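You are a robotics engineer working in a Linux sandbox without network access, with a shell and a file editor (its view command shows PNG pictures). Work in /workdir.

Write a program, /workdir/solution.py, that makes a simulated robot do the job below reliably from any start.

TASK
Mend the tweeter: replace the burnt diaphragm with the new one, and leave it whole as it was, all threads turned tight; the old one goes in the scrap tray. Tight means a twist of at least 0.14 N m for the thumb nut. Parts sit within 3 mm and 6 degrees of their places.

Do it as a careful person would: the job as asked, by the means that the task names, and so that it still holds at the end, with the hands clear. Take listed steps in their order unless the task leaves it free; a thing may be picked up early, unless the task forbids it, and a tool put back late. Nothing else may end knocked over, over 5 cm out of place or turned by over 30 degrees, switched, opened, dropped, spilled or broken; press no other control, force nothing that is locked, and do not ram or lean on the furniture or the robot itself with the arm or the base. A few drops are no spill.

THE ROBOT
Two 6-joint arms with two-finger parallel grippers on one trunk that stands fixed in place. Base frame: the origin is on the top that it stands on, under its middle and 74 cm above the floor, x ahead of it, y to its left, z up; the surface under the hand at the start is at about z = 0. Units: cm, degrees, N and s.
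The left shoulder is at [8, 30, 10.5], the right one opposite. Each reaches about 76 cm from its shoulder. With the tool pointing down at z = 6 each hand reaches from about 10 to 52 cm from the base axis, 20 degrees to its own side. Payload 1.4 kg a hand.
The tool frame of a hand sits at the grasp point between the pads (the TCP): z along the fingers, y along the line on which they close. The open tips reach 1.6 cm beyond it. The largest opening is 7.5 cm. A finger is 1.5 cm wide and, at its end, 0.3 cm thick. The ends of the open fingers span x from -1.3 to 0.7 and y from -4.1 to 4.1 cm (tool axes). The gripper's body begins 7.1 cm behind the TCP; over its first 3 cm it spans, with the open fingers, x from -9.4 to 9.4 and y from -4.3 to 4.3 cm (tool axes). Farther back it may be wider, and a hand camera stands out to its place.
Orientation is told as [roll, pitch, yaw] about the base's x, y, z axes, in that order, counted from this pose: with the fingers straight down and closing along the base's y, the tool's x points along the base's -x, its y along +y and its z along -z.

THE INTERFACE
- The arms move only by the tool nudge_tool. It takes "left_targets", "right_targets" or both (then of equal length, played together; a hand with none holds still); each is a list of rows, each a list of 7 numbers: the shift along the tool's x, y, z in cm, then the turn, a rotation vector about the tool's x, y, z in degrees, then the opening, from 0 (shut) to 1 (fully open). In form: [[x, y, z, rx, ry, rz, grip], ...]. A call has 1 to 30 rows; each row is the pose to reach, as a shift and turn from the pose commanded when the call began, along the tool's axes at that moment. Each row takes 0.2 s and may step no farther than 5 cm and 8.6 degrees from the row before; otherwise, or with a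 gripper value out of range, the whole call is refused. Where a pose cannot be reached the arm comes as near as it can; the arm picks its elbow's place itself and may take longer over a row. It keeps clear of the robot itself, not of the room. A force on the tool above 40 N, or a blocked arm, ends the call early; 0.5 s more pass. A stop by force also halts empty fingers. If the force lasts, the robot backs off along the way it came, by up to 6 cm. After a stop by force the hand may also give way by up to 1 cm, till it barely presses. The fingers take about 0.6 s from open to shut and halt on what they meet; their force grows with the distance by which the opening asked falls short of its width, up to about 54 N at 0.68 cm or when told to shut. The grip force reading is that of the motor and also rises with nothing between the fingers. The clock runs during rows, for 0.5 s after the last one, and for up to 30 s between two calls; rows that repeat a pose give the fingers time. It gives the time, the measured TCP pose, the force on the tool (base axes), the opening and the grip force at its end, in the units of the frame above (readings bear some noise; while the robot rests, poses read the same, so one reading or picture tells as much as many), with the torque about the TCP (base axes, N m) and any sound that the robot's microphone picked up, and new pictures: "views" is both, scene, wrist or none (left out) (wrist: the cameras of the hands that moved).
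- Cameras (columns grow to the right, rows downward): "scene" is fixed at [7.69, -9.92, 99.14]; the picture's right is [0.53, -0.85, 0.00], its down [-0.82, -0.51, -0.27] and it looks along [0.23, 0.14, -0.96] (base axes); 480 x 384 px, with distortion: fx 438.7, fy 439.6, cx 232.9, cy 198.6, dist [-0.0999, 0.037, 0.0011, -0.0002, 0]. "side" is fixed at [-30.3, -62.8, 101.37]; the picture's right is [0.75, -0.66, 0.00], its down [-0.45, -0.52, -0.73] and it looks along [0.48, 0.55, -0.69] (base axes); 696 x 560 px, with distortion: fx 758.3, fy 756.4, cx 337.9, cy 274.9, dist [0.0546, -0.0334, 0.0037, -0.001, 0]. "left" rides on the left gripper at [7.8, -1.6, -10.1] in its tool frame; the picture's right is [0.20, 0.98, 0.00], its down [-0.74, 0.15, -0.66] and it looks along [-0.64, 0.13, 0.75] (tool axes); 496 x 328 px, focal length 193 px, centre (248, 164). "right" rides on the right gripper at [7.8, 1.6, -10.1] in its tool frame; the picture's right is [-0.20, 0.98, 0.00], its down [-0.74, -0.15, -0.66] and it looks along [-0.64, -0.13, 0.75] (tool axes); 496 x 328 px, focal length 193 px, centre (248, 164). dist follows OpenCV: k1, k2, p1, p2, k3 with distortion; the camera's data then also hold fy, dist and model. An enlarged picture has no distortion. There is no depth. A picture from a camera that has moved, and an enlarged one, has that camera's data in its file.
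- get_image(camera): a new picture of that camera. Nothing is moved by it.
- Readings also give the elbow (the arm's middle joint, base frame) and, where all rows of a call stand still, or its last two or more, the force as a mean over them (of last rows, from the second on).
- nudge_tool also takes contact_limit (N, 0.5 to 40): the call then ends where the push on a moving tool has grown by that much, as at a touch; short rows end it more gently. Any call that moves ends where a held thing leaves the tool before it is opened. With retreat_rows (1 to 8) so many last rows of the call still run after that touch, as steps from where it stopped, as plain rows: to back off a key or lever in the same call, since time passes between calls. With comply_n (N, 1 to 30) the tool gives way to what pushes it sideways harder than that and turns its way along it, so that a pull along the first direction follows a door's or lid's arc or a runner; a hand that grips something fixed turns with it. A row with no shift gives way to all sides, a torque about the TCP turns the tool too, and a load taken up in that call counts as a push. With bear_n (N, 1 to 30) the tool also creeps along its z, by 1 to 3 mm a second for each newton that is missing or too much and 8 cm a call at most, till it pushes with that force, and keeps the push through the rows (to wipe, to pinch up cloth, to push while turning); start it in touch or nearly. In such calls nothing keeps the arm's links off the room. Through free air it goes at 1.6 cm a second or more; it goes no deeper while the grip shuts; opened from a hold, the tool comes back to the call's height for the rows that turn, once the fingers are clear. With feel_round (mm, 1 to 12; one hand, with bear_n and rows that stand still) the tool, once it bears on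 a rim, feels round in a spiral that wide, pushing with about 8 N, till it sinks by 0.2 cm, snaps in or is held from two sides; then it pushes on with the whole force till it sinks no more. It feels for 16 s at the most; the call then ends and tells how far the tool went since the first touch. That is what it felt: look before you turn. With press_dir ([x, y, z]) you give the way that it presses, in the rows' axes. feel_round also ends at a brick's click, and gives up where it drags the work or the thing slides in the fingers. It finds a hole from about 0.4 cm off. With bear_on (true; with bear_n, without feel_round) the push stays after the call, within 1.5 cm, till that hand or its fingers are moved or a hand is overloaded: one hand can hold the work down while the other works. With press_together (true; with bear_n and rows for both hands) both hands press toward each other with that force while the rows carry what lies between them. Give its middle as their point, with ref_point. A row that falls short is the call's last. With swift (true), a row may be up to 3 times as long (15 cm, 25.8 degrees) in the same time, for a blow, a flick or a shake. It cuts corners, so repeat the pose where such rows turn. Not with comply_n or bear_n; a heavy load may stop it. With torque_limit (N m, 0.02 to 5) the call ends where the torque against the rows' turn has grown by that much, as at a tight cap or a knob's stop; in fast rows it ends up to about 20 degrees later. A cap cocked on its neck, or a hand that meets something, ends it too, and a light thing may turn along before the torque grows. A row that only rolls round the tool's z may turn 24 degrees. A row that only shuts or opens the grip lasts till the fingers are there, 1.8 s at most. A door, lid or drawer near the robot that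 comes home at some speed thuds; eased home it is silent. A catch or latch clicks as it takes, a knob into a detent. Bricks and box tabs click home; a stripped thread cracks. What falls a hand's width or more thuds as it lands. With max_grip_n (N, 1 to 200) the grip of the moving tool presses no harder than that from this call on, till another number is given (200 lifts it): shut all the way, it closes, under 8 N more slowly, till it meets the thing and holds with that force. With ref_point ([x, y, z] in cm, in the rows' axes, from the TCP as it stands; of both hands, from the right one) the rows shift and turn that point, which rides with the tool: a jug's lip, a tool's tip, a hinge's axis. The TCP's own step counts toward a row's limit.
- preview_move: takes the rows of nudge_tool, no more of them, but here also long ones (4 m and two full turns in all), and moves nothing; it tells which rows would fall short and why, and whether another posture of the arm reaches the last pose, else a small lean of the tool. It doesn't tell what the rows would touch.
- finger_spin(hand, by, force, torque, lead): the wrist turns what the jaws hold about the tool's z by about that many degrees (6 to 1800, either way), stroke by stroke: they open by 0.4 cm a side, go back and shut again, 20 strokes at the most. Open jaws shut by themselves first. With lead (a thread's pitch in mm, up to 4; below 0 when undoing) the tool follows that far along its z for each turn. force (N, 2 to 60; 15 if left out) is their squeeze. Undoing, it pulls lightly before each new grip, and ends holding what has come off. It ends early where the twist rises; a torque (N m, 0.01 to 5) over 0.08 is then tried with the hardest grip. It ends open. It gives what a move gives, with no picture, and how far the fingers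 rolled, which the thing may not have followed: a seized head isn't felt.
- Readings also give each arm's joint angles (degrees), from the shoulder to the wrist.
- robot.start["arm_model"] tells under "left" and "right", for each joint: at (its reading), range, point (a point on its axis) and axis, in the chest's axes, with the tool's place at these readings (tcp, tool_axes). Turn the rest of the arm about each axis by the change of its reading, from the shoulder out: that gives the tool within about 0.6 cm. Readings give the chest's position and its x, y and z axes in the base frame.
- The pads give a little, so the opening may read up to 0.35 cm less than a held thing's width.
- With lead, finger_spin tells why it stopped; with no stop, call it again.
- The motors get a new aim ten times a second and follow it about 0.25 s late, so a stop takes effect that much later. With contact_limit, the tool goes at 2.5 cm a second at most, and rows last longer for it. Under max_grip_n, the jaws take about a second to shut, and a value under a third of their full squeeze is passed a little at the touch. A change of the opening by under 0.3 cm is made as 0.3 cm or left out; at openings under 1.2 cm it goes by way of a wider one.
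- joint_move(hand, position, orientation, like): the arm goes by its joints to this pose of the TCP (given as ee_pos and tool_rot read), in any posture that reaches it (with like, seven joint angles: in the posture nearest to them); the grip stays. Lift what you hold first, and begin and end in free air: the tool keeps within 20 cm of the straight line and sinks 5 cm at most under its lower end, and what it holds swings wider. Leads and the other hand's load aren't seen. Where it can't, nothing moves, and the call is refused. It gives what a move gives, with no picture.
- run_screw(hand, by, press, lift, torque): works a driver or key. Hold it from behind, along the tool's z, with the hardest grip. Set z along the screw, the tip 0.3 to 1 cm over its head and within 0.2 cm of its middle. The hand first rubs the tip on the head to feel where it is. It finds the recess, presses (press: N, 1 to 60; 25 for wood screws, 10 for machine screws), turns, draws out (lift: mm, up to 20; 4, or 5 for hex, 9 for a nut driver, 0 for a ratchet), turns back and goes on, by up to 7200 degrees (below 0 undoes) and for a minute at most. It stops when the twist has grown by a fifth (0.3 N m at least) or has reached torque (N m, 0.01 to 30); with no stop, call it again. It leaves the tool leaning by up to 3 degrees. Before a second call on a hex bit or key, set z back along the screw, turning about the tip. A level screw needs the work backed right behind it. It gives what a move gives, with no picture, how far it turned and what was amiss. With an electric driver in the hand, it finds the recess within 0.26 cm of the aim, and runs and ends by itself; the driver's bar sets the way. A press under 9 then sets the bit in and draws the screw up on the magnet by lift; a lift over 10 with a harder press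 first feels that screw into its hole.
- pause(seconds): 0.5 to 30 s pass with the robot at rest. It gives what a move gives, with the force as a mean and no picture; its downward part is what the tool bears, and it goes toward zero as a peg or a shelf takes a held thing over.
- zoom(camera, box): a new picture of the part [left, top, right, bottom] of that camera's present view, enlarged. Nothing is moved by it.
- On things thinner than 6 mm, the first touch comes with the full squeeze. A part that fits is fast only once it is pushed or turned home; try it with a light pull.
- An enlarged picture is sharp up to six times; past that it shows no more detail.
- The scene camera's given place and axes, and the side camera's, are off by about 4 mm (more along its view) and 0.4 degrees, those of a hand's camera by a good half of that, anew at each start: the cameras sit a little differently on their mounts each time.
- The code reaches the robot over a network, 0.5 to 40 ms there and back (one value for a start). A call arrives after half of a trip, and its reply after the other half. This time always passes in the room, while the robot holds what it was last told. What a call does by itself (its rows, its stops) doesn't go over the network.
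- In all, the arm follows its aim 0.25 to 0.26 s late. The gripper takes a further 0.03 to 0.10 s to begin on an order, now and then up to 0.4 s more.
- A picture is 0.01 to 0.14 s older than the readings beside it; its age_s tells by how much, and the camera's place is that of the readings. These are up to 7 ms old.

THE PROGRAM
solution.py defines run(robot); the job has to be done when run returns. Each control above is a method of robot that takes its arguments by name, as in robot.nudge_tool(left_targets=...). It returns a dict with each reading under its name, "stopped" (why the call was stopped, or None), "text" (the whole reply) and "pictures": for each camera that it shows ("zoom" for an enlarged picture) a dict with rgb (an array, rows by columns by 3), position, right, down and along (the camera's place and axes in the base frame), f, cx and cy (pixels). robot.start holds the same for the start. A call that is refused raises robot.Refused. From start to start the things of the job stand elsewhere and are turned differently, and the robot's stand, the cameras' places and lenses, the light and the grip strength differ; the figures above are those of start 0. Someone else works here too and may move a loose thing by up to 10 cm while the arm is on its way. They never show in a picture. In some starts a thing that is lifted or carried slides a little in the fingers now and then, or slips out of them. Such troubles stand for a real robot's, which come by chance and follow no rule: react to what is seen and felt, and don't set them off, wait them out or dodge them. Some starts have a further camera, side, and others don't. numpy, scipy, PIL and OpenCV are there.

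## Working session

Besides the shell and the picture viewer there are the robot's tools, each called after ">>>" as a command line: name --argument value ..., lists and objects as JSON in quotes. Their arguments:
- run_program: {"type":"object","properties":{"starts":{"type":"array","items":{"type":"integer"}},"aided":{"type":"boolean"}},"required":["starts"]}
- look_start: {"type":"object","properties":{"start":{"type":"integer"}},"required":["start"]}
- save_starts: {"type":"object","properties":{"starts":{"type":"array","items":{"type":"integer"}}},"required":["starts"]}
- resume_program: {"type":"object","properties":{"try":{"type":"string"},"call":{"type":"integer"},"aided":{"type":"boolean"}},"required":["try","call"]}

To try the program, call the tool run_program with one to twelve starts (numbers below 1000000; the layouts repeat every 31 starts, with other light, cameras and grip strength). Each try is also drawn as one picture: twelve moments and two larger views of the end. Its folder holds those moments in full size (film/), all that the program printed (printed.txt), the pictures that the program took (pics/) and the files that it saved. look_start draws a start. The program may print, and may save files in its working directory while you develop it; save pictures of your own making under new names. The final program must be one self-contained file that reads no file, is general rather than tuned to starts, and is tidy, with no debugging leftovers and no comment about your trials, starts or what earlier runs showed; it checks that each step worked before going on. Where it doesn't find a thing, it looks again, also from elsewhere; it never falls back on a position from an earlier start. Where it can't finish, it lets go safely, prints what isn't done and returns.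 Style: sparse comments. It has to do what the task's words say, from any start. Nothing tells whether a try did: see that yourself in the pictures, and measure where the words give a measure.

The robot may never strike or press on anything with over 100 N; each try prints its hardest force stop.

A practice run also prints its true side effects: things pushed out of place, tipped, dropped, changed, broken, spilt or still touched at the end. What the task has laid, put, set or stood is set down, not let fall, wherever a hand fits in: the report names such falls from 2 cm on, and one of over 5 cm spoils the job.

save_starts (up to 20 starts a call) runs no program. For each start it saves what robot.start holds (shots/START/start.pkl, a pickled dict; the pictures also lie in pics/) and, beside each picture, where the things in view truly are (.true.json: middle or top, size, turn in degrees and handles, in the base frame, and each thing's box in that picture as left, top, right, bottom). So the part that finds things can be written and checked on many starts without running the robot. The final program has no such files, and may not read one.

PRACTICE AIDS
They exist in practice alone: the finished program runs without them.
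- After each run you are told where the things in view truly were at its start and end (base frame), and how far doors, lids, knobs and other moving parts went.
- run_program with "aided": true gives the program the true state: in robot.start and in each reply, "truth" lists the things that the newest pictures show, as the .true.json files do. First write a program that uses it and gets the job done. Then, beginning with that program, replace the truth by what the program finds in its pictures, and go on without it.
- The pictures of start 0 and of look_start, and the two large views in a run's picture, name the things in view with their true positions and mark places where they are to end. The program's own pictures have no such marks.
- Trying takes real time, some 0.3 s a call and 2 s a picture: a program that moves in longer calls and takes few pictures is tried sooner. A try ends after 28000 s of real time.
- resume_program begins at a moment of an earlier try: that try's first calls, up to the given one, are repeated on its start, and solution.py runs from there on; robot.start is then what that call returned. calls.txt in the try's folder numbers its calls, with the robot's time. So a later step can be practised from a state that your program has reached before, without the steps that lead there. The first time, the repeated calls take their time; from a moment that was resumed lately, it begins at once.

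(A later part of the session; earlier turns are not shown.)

View /workdir/v/a.jpg

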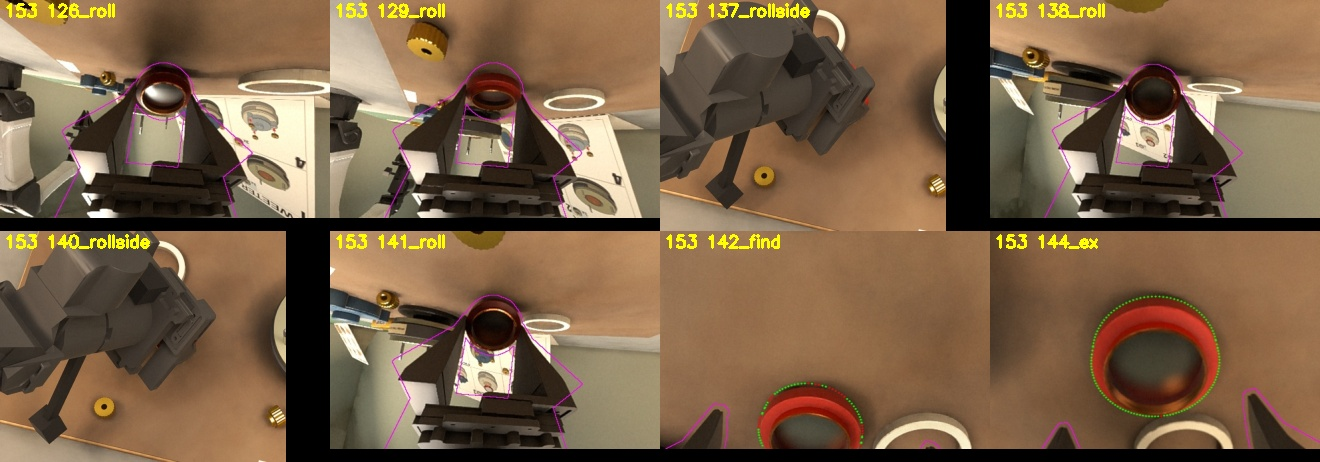

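```bash
cd /workdir; cat > t.py <<'EOF'
exec(open('off.py').read())
from multiprocessing import Pool
def inner_share(view, part, T, reach):
    _, uv, N, own, outer = view.outline(np.array(part.shape), inv(view.pose) @ T)
    inner = own != part.material
    return (round(float(view.edges(uv, N, own, outer, reach)[1][inner].mean()),2) if inner.sum() > 20 else -1)
def one(o):
    f,name,sh=o; n=int(f.split('/')[-1][1:4]); g=f.rsplit('/',1)[0]+'/s%03d_ex.pkl'%(n+1)
    if not os.path.exists(g): return None
    v,(nm,T)=load(g); part=back_cover() if 'cover' in name else diaphragm(name)
    T,s=v.match(part.shape,[T],part.material,.5,[.5,.5,.5,4,4,5],part.pivot)
    M=T@part.flip
    return f[5:-9].replace('start',''),name[:3],round(float(s),2),round(tilt_of(T)),inner_share(v,part,M,3),inner_share(v,part,M,6),inner_share(v,part,M,4)
if __name__=='__main__':
    R=[r for r in Pool(2).map(one,pickle.load(open('v/finds.pkl','rb'))+[('runs/029_start153/s131_find.pkl','new',1),('runs/030_start153/s142_find.pkl','new',1)]) if r]
    for n in ('bac','new'):
        r=sorted([x for x in R if x[1]==n],key=lambda x:-x[-1]); seen={}
        for x in r:
            k=x[0].split('/')[0]; seen.setdefault(k,[]).append(x)
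        for k,xs in list(seen.items())[:7]: print(k,n,len(xs),xs[0][0][-4:],xs[0][2:],xs[-1][2:] if len(xs)>1 else '')
EOF
OMP_NUM_THREADS=1 timeout 570 python3 t.py
```

```text
027_160 bac 11 s093 (0.99, 0, 1.0, 1.0, 1.0) (0.98, 1, 0.9, 0.91, 0.91)
022_104 bac 10 s118 (0.91, 2, 0.81, 0.95, 0.85) (0.51, 11, 0.36, 0.72, 0.57)
027_169 bac 11 s093 (0.91, 2, 0.81, 0.86, 0.83) (0.93, 2, 0.78, 0.83, 0.8)
027_184 bac 5 s100 (0.53, 97, 0.49, 0.54, 0.5) (0.28, 74, -1, -1, -1)
022_107 bac 10 s158 (0.54, 24, 0.25, 0.42, 0.3) (0.18, 16, -1, -1, -1)
023_146 bac 1 s111 (0.92, 0, 0.19, 0.28, 0.22) 
027_163 bac 1 s116 (0.95, 11, 0.0, 0.22, 0.02) 
023_153 new 4 s118 (0.99, 1, 1.0, 1.0, 1.0) (1.0, 1, 0.05, 0.16, 0.09)
030_153 new 1 s142 (0.93, 1, 1.0, 1.0, 1.0) 
021_61 new 2 s085 (1.0, 1, 0.42, 0.47, 0.42) (1.0, 1, 0.04, 0.17, 0.05)
027_181 new 3 s069 (0.9, 56, 0.04, 0.44, 0.21) (1.0, 2, 0.04, 0.17, 0.05)
026_228 new 1 s017 (1.0, 1, 0.08, 0.19, 0.13) 
022_100 new 2 s070 (1.0, 1, 0.05, 0.21, 0.12) (1.0, 1, 0.07, 0.19, 0.1)
022_107 new 1 s017 (1.0, 1, 0.09, 0.21, 0.12) 
```

```bash
cd /workdir; cat > t.py <<'EOF'
from ed import *
sub('f_bench', '''            if part in (self.cover, self.new) and view.shows_inside(part.shape, T @ part.flip, part.material):
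                T = T @ part.flip
''','')
sub('f_bench', "part.pose = self.examine(self.active, part, T, 0.5)", "part.pose = self.examine(self.active, part, T, 0.5, either_side=part in (self.cover, self.new))")
sub('f_bench', "def examine(self, arm, part, T, reach=1.0):", "def examine(self, arm, part, T, reach=1.0, either_side=False):")
sub('f_bench', '''            return None
        if tilt_of(seen) <''', '''            return None
        if either_side and view.shows_inside(part.shape, seen @ part.flip, part.material):
            seen = seen @ part.flip
            log('R flipped', tilt_of(seen))  #DEV
        if tilt_of(seen) <''')
sub('g_hands', "if tilt_of(T) > 5:", "if tilt_of(T) > 5 or part.misses:")
sub('g_hands', "arm.fingers(0, max_grip_n=6)", "arm.fingers(0, max_grip_n=3)")
sub('g_hands', "arm.follow([raised(path[0], 0.3), *path], contact_limit=15)", "arm.follow([raised(path[0], 0.2), *path, path[-1]], contact_limit=15)")
sub('e_parts', "track[:-7]", "track[:-5]")
EOF
python3 t.py; sed -i 's/def examine(s,arm,part,T,reach=1)/def examine(s,arm,part,T,reach=1,**k)/' mock.py; ./final.sh; ls runs/030_start153/cp* | head -5;  ./blob.sh runs/030_start153/cp_s_435.pkl; echo "STEPS=3" > exp/n.py; ./mk.sh exp/blob.py exp/short.py exp/n.py; sed -n '30,42p' runs/030_start153/calls.txt | cut -c1-80; grep -n "checkpoint" runs/030_start153/log.txt | head -4
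```

```text
1756 lines
unused top []
unused methods []
unused attrs set()
runs/030_start153/cp_s_399.pkl
runs/030_start153/cp_s_408.pkl
runs/030_start153/cp_s_435.pkl
runs/030_start153/cp_s_439.pkl
runs/030_start153/cp_s_465.pkl
30 43.7 s nudge_tool
31 43.7 s zoom
32 44.2 s zoom
33 45.3 s pause
34 50.9 s nudge_tool
35 52.1 s nudge_tool
36 58.3 s nudge_tool
37 62.3 s nudge_tool
38 62.3 s zoom
39 63.5 s nudge_tool
40 64.3 s nudge_tool
41 66.0 s nudge_tool
42 66.0 s zoom
3:[399 684s] R checkpoint s 399
15:[408 698s] R checkpoint s 408
42:[435 734s] R checkpoint s 435
48:[439 738s] R checkpoint s 439
```

```bash
cd /workdir; ls; wc -l src/*.py
```

```text
__pycache__
bare.png
blob.sh
dr.py
ed.py
exp
final.sh
lg.sh
lint.py
mk.sh
mock.py
mont.py
off.py
pics
pk.py
runs
sh.sh
shots
show.py
sol_021.py
sol_026.py
solution.py
src
src_v0
src_v1
src_v2
src_v3
start0
summ.py
t.py
v
  135 src/a_geo.py
  335 src/b_vis.py
  257 src/c_arm.py
   80 src/d_move.py
   64 src/dev.py
  105 src/e_parts.py
  311 src/f_bench.py
  304 src/g_hands.py
  263 src/h_job.py
 1854 total
```

>>> resume_program --try "030_start153" --call 435

```text
start 153: the program ran to its end; ended at 786 s after 39 calls; force stops 0; side effects: none; picture: runs/031_start153/film.png
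truly, at the start (base frame, cm): new diaphragm middle [44.9, 6.9, 2.1], turned 38.0 degrees; back cover middle [37.0, -7.5, 8.5], turned -90.0 degrees; thumb nut middle [33.9, -11.5, 9.6], turned -90.0 degrees; thumb nut middle [40.8, -7.5, 9.6], turned -90.0 degrees; thumb nut middle [33.9, -3.5, 9.6], turned -90.0 degrees; scrap tray top [40.2, -29.0, 1.5], turned -93.0 degrees; scrap tray middle [40.2, -29.0, 2.4], turned -93.0 degrees; tweeter magnet middle [36.2, -7.5, 5.6], turned -90.0 degrees; brown job board middle [35.7, -7.5, 1.0], turned -90.0 degrees; tweeter leaflet middle [62.7, -10.5, 13.3], turned -90.0 degrees
truly, at the end (base frame, cm): new diaphragm middle [32.1, 8.9, 2.1], turned 37.0 degrees; back cover middle [28.0, -16.7, 2.9], turned -95.0 degrees; thumb nut middle [28.0, -3.9, 2.0], turned -44.0 degrees; thumb nut middle [43.8, -12.5, 1.8], turned -69.0 degrees; thumb nut middle [25.1, 12.1, 1.8], turned 4.0 degrees; burnt diaphragm middle [41.0, -29.0, 2.5], turned -12.0 degrees; scrap tray top [40.2, -29.0, 1.5], turned -93.0 degrees; scrap tray middle [40.2, -29.0, 2.4], turned -93.0 degrees
Not done: the new diaphragm is not in place; the back cover is not in place; the thumb nut 1 is not tight; the thumb nut 2 is not tight; the thumb nut 3 is not tight
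```

```bash
cd /workdir; ./sh.sh 031_153 | cut -c1-220 | head -70; cat sh.sh
```

```text
[441 741s] R plan new diaphragm left -30 67.50
[442 747s] . l p [29.83 10.25 11.16] [ -1.1 -11.4 -35.9] F [1.1, -0.2, 0.5] gap 6.91 0.20 
[442 747s] travel left 14 [31.84 8.45 7.7 ] 10.99
[443 750s] . l p [32.44 8.2 7.69] [-0.1 29.3 29.1] F [-2.6, 1.5, 0.0] gap 6.91 0.10 
[444 750s] R exam new diaphragm 1.00 [-0.2 0.08 -0.05 -0.37 -0.46 -0. ] s132_ex
[445 752s] . l {'contact_limit': 18} p [31.87 8.15 4.91] [ 0.6 29.8 30. ] F [0.0, -0.1, 1.7] gap 6.91 0.00 
[446 752s] . l {'contact_limit': 18} p [32. 8.15 4.61] [ 0.3 29.9 29.9] F [-1.8, 1.5, 0.5] gap 6.91 0.00 
[447 752s] R exam new diaphragm 1.00 [ 0.04 -0. -0.05 -0.17 0.29 -0. ] s133_ex
[448 754s] . l {'contact_limit': 18} p [32.13 7.95 3.22] [ 0.1 29.4 29.4] F [2.6, -0.5, 0.8] gap 6.91 0.10 
[449 754s] . l {'contact_limit': 18} p [32.18 8.24 3.12] [ 0.1 29.7 29.5] F [-0.2, -0.1, 0.0] gap 6.91 0.10 
[450 755s] . l {'contact_limit': 18} p [32.04 8.27 3.04] [ 0.4 29.9 29.6] F [1.7, -0.1, -0.4] gap 6.91 0.10 
[451 756s] . l {'contact_limit': 18} p [32.04 8.19 3.22] [-0.1 29.5 29.3] F [2.6, -0.8, -1.6] gap 6.91 0.00 
[452 756s] R exam new diaphragm 1.00 [-0.04 -0.07 0.03 0.12 -0.22 0.05] s134_ex
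[452 756s] R took new diaphragm [-0.02 0.13 -0.02 -0.06 -0.24 -0.15]
[453 758s] . l {'max_grip_n': 20} p [32.12 8.12 3.29] [-0.3 29.3 29.4] F [3.0, -1.1, -0.1] gap 5.72 16.00 
[454 759s] . l p [32.16 8.15 4.71] [-0.3 29.3 29.5] F [0.0, 0.1, -1.4] gap 5.72 16.70 
[455 759s] R inhand new diaphragm 1.00 [-0.01 -0.02 0.06 -0.67 -0.16 -0. ] s135_held
[455 759s] R roll new diaphragm [-5.05 17.2 0. ] 140.00 110.85 17 [33.95 7.39 4.95] [31.19 9.62 4.04]
[455 759s] travel left 27 [33.95 7.39 7.45] 10.64
[456 765s] . l p [34.01 6.91 7.95] [ -3.3 -40.7 -34.9] F [0.2, -0.3, 0.6] gap 5.72 16.00 
[457 767s] . l {'contact_limit': 18} p [33.93 6.99 5.97] [ -2.7 -41.1 -35.3] F [0.6, -0.1, 1.1] gap 5.72 16.00 
[458 769s] . l {'bear_n': 4} p [34.35 6.53 5.06] [ -2.8 -42.9 -35.2] F [-0.9, 1.7, 2.1] gap 5.72 16.20 
[459 770s] . l {'max_grip_n': 3} p [34.37 6.49 5.04] [ -2.8 -42.9 -35.3] F [-1.0, 0.8, 1.3] gap 5.74 6.90 
[463 774s] . l {'contact_limit': 15} p [31.36 8.92 3.55] [ -1.9 -26. -35.9] F [0.4, -0.5, 1.7] gap 5.76 5.30 
[467 776s] . l p [31.32 8.91 3.54] [ -1.8 -25.9 -36. ] F [0.4, -0.9, 0.1] gap 6.86 0.00 
[468 776s] . l p [31.12 9.04 6. ] [ -1.7 -25.5 -36.1] F [-0.7, 0.9, -2.1] gap 6.86 0.10 
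[469 778s] travel left 7 [29.85 10.68 10.85] 10.85
[470 779s] . l p [30.16 10.34 10.86] [ -1. -11.1 -36.1] F [-1.7, 1.0, -0.4] gap 6.86 0.10 
[471 779s] R find new diaphragm 1.00 [31.88 9.08 2.41] 0.37 s142_find
[472 779s] R exam new diaphragm 1.00 [-0.02 0.01 0.02 0.27 0.37 -0.01] s143_ex
[472 779s] R flipped 179.18
[473 781s] travel left 23 [22.01 57.71 15. ] 15.00
[474 786s] . l p [22.26 57.7 15.23] [ -0.9 -16.2 63.1] F [-0.6, -2.0, -1.1] gap 6.86 0.00 
#!/bin/bash
# compact log of a resumed run: sh.sh 029_153 [pattern-from]
grep -v "patches\|pause\|checkpoint" runs/${1/_/_start}/log.txt | sed 's/[a-z]*_mean force.*//; s/nudge_ //; s/[0-9]*>\[[^]]*\]//; s/, .press_dir[^}]*//; s/ Tz [-0-9.]*//; s/ q [-0-9.]* [-0-9.]*//; s/  */ /g' | sed -n "/${2:-R plan}/,\$p" | cut -c1-${3:-170}
```

```bash
cd /workdir; cat src/g_hands.py
```

```text
# ---------------------------------------------------------------- handling

ROLLS = np.arange(-90, 91, 7.5)
STANDOFF = 4.5


class Hands(Eyes):
    """Taking parts up, carrying them and setting them down."""

    def merits(self, arm, part, T, yaws, lean=None):
        """How well the hand is placed at each yaw on the part standing at T."""
        lowest, fingers = apply(T, part.points)[:, 2].min(), hand_points(part.spread)
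        room = self.room(part.spread, skip=part, level=lowest + 0.25 if toppled(T) else T[2, 3] + part.tips - 0.05)
        loose = part.held is None
        rise = part.depth + 1 if T[2, 3] > PLATE_Z - 1 else 2.5
        favourite = (0, 60, -60)[part.misses % 3]
        middle, others = apply(T, part.pivot), np.array([row for row in self.obstacles(part) if row[2] > 0.35])
        span = np.linspace([0, -part.spread / 2, TIP], [0, part.spread / 2, TIP], 12)
        merits = np.full(len(yaws), -np.inf)
        for k, yaw in enumerate(yaws):
            G = part.grasp(T, yaw, lean)
            if loose and (0.15 < abs(G[:3, 1] @ T[:3, 2]) < 0.98 or apply(G, fingers)[:, 2].min() < lowest + 0.05
                          or distance(apply(G, span), others) < -0.1):
                continue
            slack = arm.slack(G)
            slack = min(slack, arm.slack(raised(G, rise)) + 1) if slack > 2.5 else slack
            clear = min(room(raised(G, h)) for h in (0, 1.5, 3)) if slack > 2.5 else 0
            if clear > 0.25:
                roll = wrap(yaw - arm.bearing(G[:3, 3]))
                merits[k] = 4 * np.sqrt(min(clear, 2.0)) + 0.15 * min(slack, 8) - abs(roll - favourite) / 60
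                merits[k] -= tilt_of(righted(inv(G) @ T)) / 6 if loose and toppled(T) else 0
                for height in (0, STANDOFF) if T is part.pose and not part.mounted else ():
                    sightline = np.linspace(middle, (raised(G, height) @ arm.mount)[:3, 3], 25)[2:]
                    merits[k] -= 2 * np.clip(0.6 - distance(sightline, others), 0, 1)
        return merits

    def plan(self, part, goal=None):
        """Arm, lean and yaw with which the part is best taken up and brought to the goal; None if with none."""
        plans = []
        for arm in self.arms:
            yaws = arm.bearing(part.pose[:3, 3]) + ROLLS
            for lean in LOW_LEANS if toppled(part.pose) else LEANS:
                merits = self.merits(arm, part, part.pose, yaws, lean)
                if goal is not None and merits.max() > -np.inf:
                    if part is self.cover:
                        merits += self.merits(arm, part, goal, yaws + heading_of(goal) - heading_of(part.pose), lean)
                    else:
                        ahead = arm.bearing(goal[:3, 3])
                        beyond = moved(goal, turn([0, 0, ahead]) @ [1.2 * (part is self.old), 0, 0])
                        merits += self.merits(arm, part, goal, ahead + ROLLS, lean).max()
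                        merits -= 3 * (arm.slack(part.grasp(beyond, ahead, lean)) < 2.5)
                merit = merits.max() - (lean / (40 if toppled(part.pose) else 18)) ** 2 - upturned(part.pose) * lean / 4
                plans.append((merit + (arm is self.main) + (arm is self.active) / 2, arm, lean, yaws[merits.argmax()]))
        best = max(plans, key=lambda plan: plan[0])
        return best[1:] if best[0] > -np.inf else None

    def poise(self, arm, T):
        """T, turned as it suits the hand that holds the part, and the merit of that."""
        yaws = arm.bearing(T[:3, 3]) + ROLLS
        merits = self.merits(arm, arm.load, T, yaws)
        return arm.load.poised(T, yaws[merits.argmax()]), merits.max()

    def hover(self, arm, G, height=STANDOFF):
        above = within_reach(arm, raised(G, height))
        if above is None:
            raise Trouble('the hand cannot reach there')
        self.travel(arm, above)

    def confirm(self, arm, part, reach=1.0, strict=True):
        """Measure the part's place again; how far off it was."""
        if part.mounted:
            self.register(arm)
            return 0.0
        before, seen = part.pose, self.examine(arm, part, part.pose, reach)
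        if seen is not None:
            part.pose = seen
        elif strict:
            part.misses += 1
            part.lose(before)
            raise Trouble(f'the {part.name} is not where it was')
        return max(length(between(before, part.pose)[:2]), 2 * length(before[:3, 2] - part.pose[:3, 2]))

    def pushes(self, part):
        """Arm, first pose and way of each push of the shut fingers that frees the part, the best first."""
        middle, lowest = apply(part.pose, part.pivot), apply(part.pose, part.points)[:, 2].min()
        drums, room = self.obstacles(part), self.room(0, skip=part, level=0)
        ways = {heading: turn([0, 0, heading]) @ [1, 0, 0] for heading in range(0, 360, 15)}
        for heading in sorted(ways, key=lambda heading: -distance((middle + 4 * ways[heading])[None], drums)):
            way = ways[heading] * (part.radius + 4)
            for arm, lean, side, aside in product(self.nearest(middle), (10, -5, 25, -15), (90, -90), (0, 0.5, -0.5)):
                R = downward(heading + side, lean)
                tip = np.r_[middle[:2], lowest + 0.6] + turn([0, 0, heading]) @ [-part.radius - 1, aside, 0]
                G = pose(tip - TIP * R[:, 2], R)
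                poses = [moved(G, way * share) for share in np.linspace(0, 1, 6)]
                if all(room(T) > 0.15 for T in [*poses, raised(G, 3)]) and all(arm.slack(T) > 3 for T in poses):
                    yield arm, G, way

    def dislodge(self, part):
        """Push a part on the board that is too cramped to be taken."""
        arm, G, way = next(self.pushes(part), [None] * 3)
        if arm is None or self.on_tweeter(part):
            return
        log('R push', part.name, arm.side, G[:3, 3] - self.tweeter[:3, 3], way)  #DEV
        self.wake(arm)
        arm.fingers(0, max_grip_n=10)
        self.hover(arm, G)
        self.sight(arm)
        arm.settle(G, 0.15, 1.0, pace=1)
        arm.shift(way, 0.5, contact_limit=10)
        arm.shift(-way / length(way) / 2)
        part.lose(moved(part.pose, way * 0.7))

    def take(self, part, goal=None):
        """Close a hand on the part and lift it; that hand's arm."""
        for _ in range(3):
            plan = self.plan(part, goal) or self.plan(part)
            if plan is None:
                self.dislodge(part)
                raise Trouble(f'no hand could take the {part.name} where it lay')
            arm, lean, yaw = plan
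            log('R plan', part.name, arm.side, lean, yaw - arm.bearing(part.pose[:3, 3]))  #DEV
            self.wake(arm)
            arm.fingers(part.spread)
            self.hover(arm, part.grasp(part.pose, yaw, lean))
            if self.confirm(arm, part, 2.2) < 0.7:
                break
        arm.settle(raised(part.grasp(part.pose, yaw, lean), 1.5), 0.25, 0.8, pace=1.5)
        self.confirm(arm, part)
        for _ in range(2):
            arm.settle(part.grasp(part.pose, yaw, lean), 0.1, 0.7, pace=1)
            if self.confirm(arm, part, strict=False) < 0.2:
                break
        log('R took', part.name, between(part.grasp(part.pose, yaw, lean), arm.pose))  #DEV
        arm.fingers(0, max_grip_n=part.force)
        self.expect_grip(arm, part)
        rise = part.depth + 1 if self.on_tweeter(part) else 1.5
        self.lift(arm, part, inv(arm.pose) @ part.pose, rise)
        return arm

    def expect_grip(self, arm, part):
        if abs(arm.gap - part.width) > (part.width / 2 if toppled(part.pose) else 0.45):
            part.misses += 1
            part.lose(part.pose)
            arm.fingers(max(part.spread, arm.gap + 0.5))
            raise Trouble(f'the fingers missed the {part.name}')

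    def lift(self, arm, part, held, rise):
        arm.load, part.held, part.pose = part, held, None
        part.mounted, part.tightened = False, 0
        arm.grip = arm.gap
        arm.rise(rise, 0.6)
        self.in_hand(arm)

    def let_go(self, arm, T):
        part, arm.load = arm.load, None
        part.pose, part.held = T, None
        arm.fingers(part.spread)
        arm.rise(2.5, 1.3)

    def set_down(self, arm, T):
        part = arm.load
        self.in_hand(arm)
        arm.settle(raised(T @ inv(part.held), 0.9), 0.2, 1.0)
        for force in (3, 4, 5):
            before = arm.pose[2, 3]
            arm.press(force, 8)
            log('R down', part.name, between(T, arm.pose @ part.held))  #DEV
            if force > 3 and before - arm.pose[2, 3] < 0.15:
                break
        above = (arm.pose @ part.held)[2, 3] - T[2, 3]
        if above > 0.75:
            self.rule_out(T[:3, 3], part.radius)
            raise Trouble(f'something lies under the {part.name}')
        self.let_go(arm, raised(T, above))
        if tilt_of(T) > 5 or part.misses:
            part.lose(T)
        else:
            self.confirm(arm, part)

    def spots(self, arm, part, drums, near):
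        """Places on the bare board for the part: first those with room to spare, nearest first."""
        clear = cv2.distanceTransform(np.uint8(self.bare), cv2.DIST_L2, 5)[::5, ::5] * CELL
        wanted = max(part.radius + 0.5, 3)
        places, cramped = GRID[::5, ::5][clear > 0.72 * wanted], clear[clear > 0.72 * wanted] < wanted
        for k in np.argsort(np.linalg.norm(places - near[:2], axis=1) + 15 * cramped):
            place = np.r_[places[k], 0]
            if (distance(place[None], drums) > part.radius + (1 if part is self.cover else 2.5)
                    and length(places[k] - arm.chain.foot) < 55):
                yield place

    def cover_spot(self, near):
        """An obstacle that keeps room on the board for the cover."""
        arm, cover = self.main, self.cover
        for place in self.spots(arm, cover, self.obstacles(), near):
            T = cover.standing(pose(place), BOARD_Z)
            if self.merits(arm, cover, T, arm.bearing(place) + ROLLS[::3], 10).max() > 5:
                return [[*place[:2], cover.radius + 0.5, 0, LOOSE_Z]]
        return []

    def spot(self, arm):
        """Where the held part is best put aside."""
        part, drums, middle = arm.load, self.obstacles(), self.tweeter[:3, 3]
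        inward = turn([0, 0, arm.bearing(middle)]) @ [-1, 0, 0]
        if self.cover.mounted and not self.new.mounted:
            drums = np.vstack([drums, *self.cover_spot(middle + 8 * inward)])
        attitude = part.standing(righted(part.held), BOARD_Z)
        best = None, -np.inf
        for k, place in enumerate(self.spots(arm, part, drums, (arm.pose @ part.held)[:3, 3] + 2 * inward)):
            best = max(best, self.poise(arm, moved(attitude, place)), key=lambda option: option[1])
            if best[1] > 6 - k / 20:
                break
        if best[0] is None:
            raise Trouble(f'there is no room to put the {part.name} down')
        log('R spot', part.name, best[0][:3, 3] - self.tweeter[:3, 3], tilt_of(best[0]), best[1], k)  #DEV
        return best[0]

    def park(self, arm):
        """Put the held part down on the board."""
        for _ in range(5):
            T = self.spot(arm)
            self.hover(arm, T @ inv(arm.load.held))
            if self.is_bare(arm, T[:3, 3], max(arm.load.radius, 2.2)):
                return self.set_down(arm, T)
        raise Trouble(f'no bare place is seen for the {arm.load.name}')

    def rolls(self, arm):
        """Each place at which the held part can be rolled over, with the hand's poses for it."""
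        part = arm.load
        empty, laden = self.room(arm.gap), self.room(arm.gap, part)
        tracks = [part.rolling(lean) for lean in (60, 50, 40)]
        handy = np.r_[arm.chain.foot, 0] + turn([0, 0, arm.bearing(arm.pose[:3, 3])]) @ [32, 0, 0]
        for place in self.spots(arm, part, self.obstacles(), handy):
            for track, roll in product(tracks, (0, 30, -30, 60, -60, 90, -90)):
                path = [upright(place, arm.bearing(place) + roll) @ G for G in track]
                if laden(path[0], 0) > 0.5 and all(empty(G) > 1.2 and arm.slack(G) > 3 for G in path[::-4]):
                    yield place, path

    def overturn(self, arm):
        """Stand the held part on its edge and roll it over between the fingers."""
        part = arm.load
        place, path = next(self.rolls(arm), [None] * 2)
        if path is None:
            raise Trouble(f'there is no room to turn the {part.name} over')
        log('R roll', part.name, place - self.tweeter[:3, 3], tilt_of(path[0]), tilt_of(path[0] @ part.held), len(path), path[0][:3, 3], path[-1][:3, 3])  #DEV
        self.hover(arm, path[0], 2.5)
        arm.settle(raised(path[0], 0.7), 0.2, 1.0)
        arm.press(4, 10)
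        arm.fingers(0, max_grip_n=3)
        side_shot(self.rig, place + [0, 0, 4], 11, 'roll'); snap(arm.look(), 'roll')  #DEV
        arm.follow([raised(path[0], 0.2), *path, path[-1]], contact_limit=15)
        side_shot(self.rig, place + [0, 0, 4], 11, 'roll'); snap(arm.look(), 'roll')  #DEV
        self.let_go(arm, None)
        part.lose(upright(place, heading_of(self.tweeter)))

    def height(self, arm, T):
        """How far the held part is above T, by fresh pictures."""
        self.sight(arm)
        self.in_hand(arm)
        return (arm.pose @ arm.load.held)[2, 3] - T[2, 3]

    def enter(self, arm, T):
        """Slide the held part straight down into its seat T."""
        part = arm.load
        for attempt in range(4):
            for within in (0.2, 0.06):
                arm.settle(raised(T @ inv(part.held), part.depth + 0.25 + 2 * within), within, 6 * within)
                self.height(arm, T)
            arm.settle(raised(T @ inv(part.held), part.depth + 0.25), 0.05, 0.4, 6)
            log('R above', part.name, between(raised(T, part.depth), arm.pose @ part.held))  #DEV
            arm.shift([0, 0, -0.8], pace=0.2)
            sunk = part.depth - self.height(arm, T)
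            log('R enter', part.name, between(raised(T, part.depth), arm.pose @ part.held), arm.value('force'))  #DEV
            if sunk < 0.3 and attempt:
                arm.press(6, 3, feel_round=3)
                sunk = part.depth - self.height(arm, T)
                log('R felt', part.name, between(raised(T, part.depth), arm.pose @ part.held), self.rig.state['stopped'])  #DEV
            if sunk > 0.3:
                break
            arm.shift([0, 0, 1.0])
        else:
            part.misses += 1
            raise Trouble(f'the {part.name} does not enter its seat')
        for height in np.arange(part.depth - 1.3, 0.2, -0.85):
            arm.settle(raised(T @ inv(part.held), height), 0.3, 2, tries=1, pace=0.5)
        for force in (4, 8):
            arm.press(force, 6)
            height = self.height(arm, T)
            log('R seated', part.name, between(T, arm.pose @ part.held))  #DEV
            if height < 0.2:
                return
        raise Trouble(f'the {part.name} does not go home')

    def sits(self, arm, part, play=0.0):
        """Look whether the part is in its seat, or at most this much above it."""
        T = part.pose
        self.register(arm)
        seen = self.examine(arm, part, T)
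        if seen is None:
            return False
        off = inv(self.home(part)) @ seen
        log('R sits', part.name, off[:3, 3], tilt_of(off))  #DEV
        return length(off[:2, 3]) < 0.25 and off[2, 3] < 0.22 + play and tilt_of(off) < 4 + 12 * play
```

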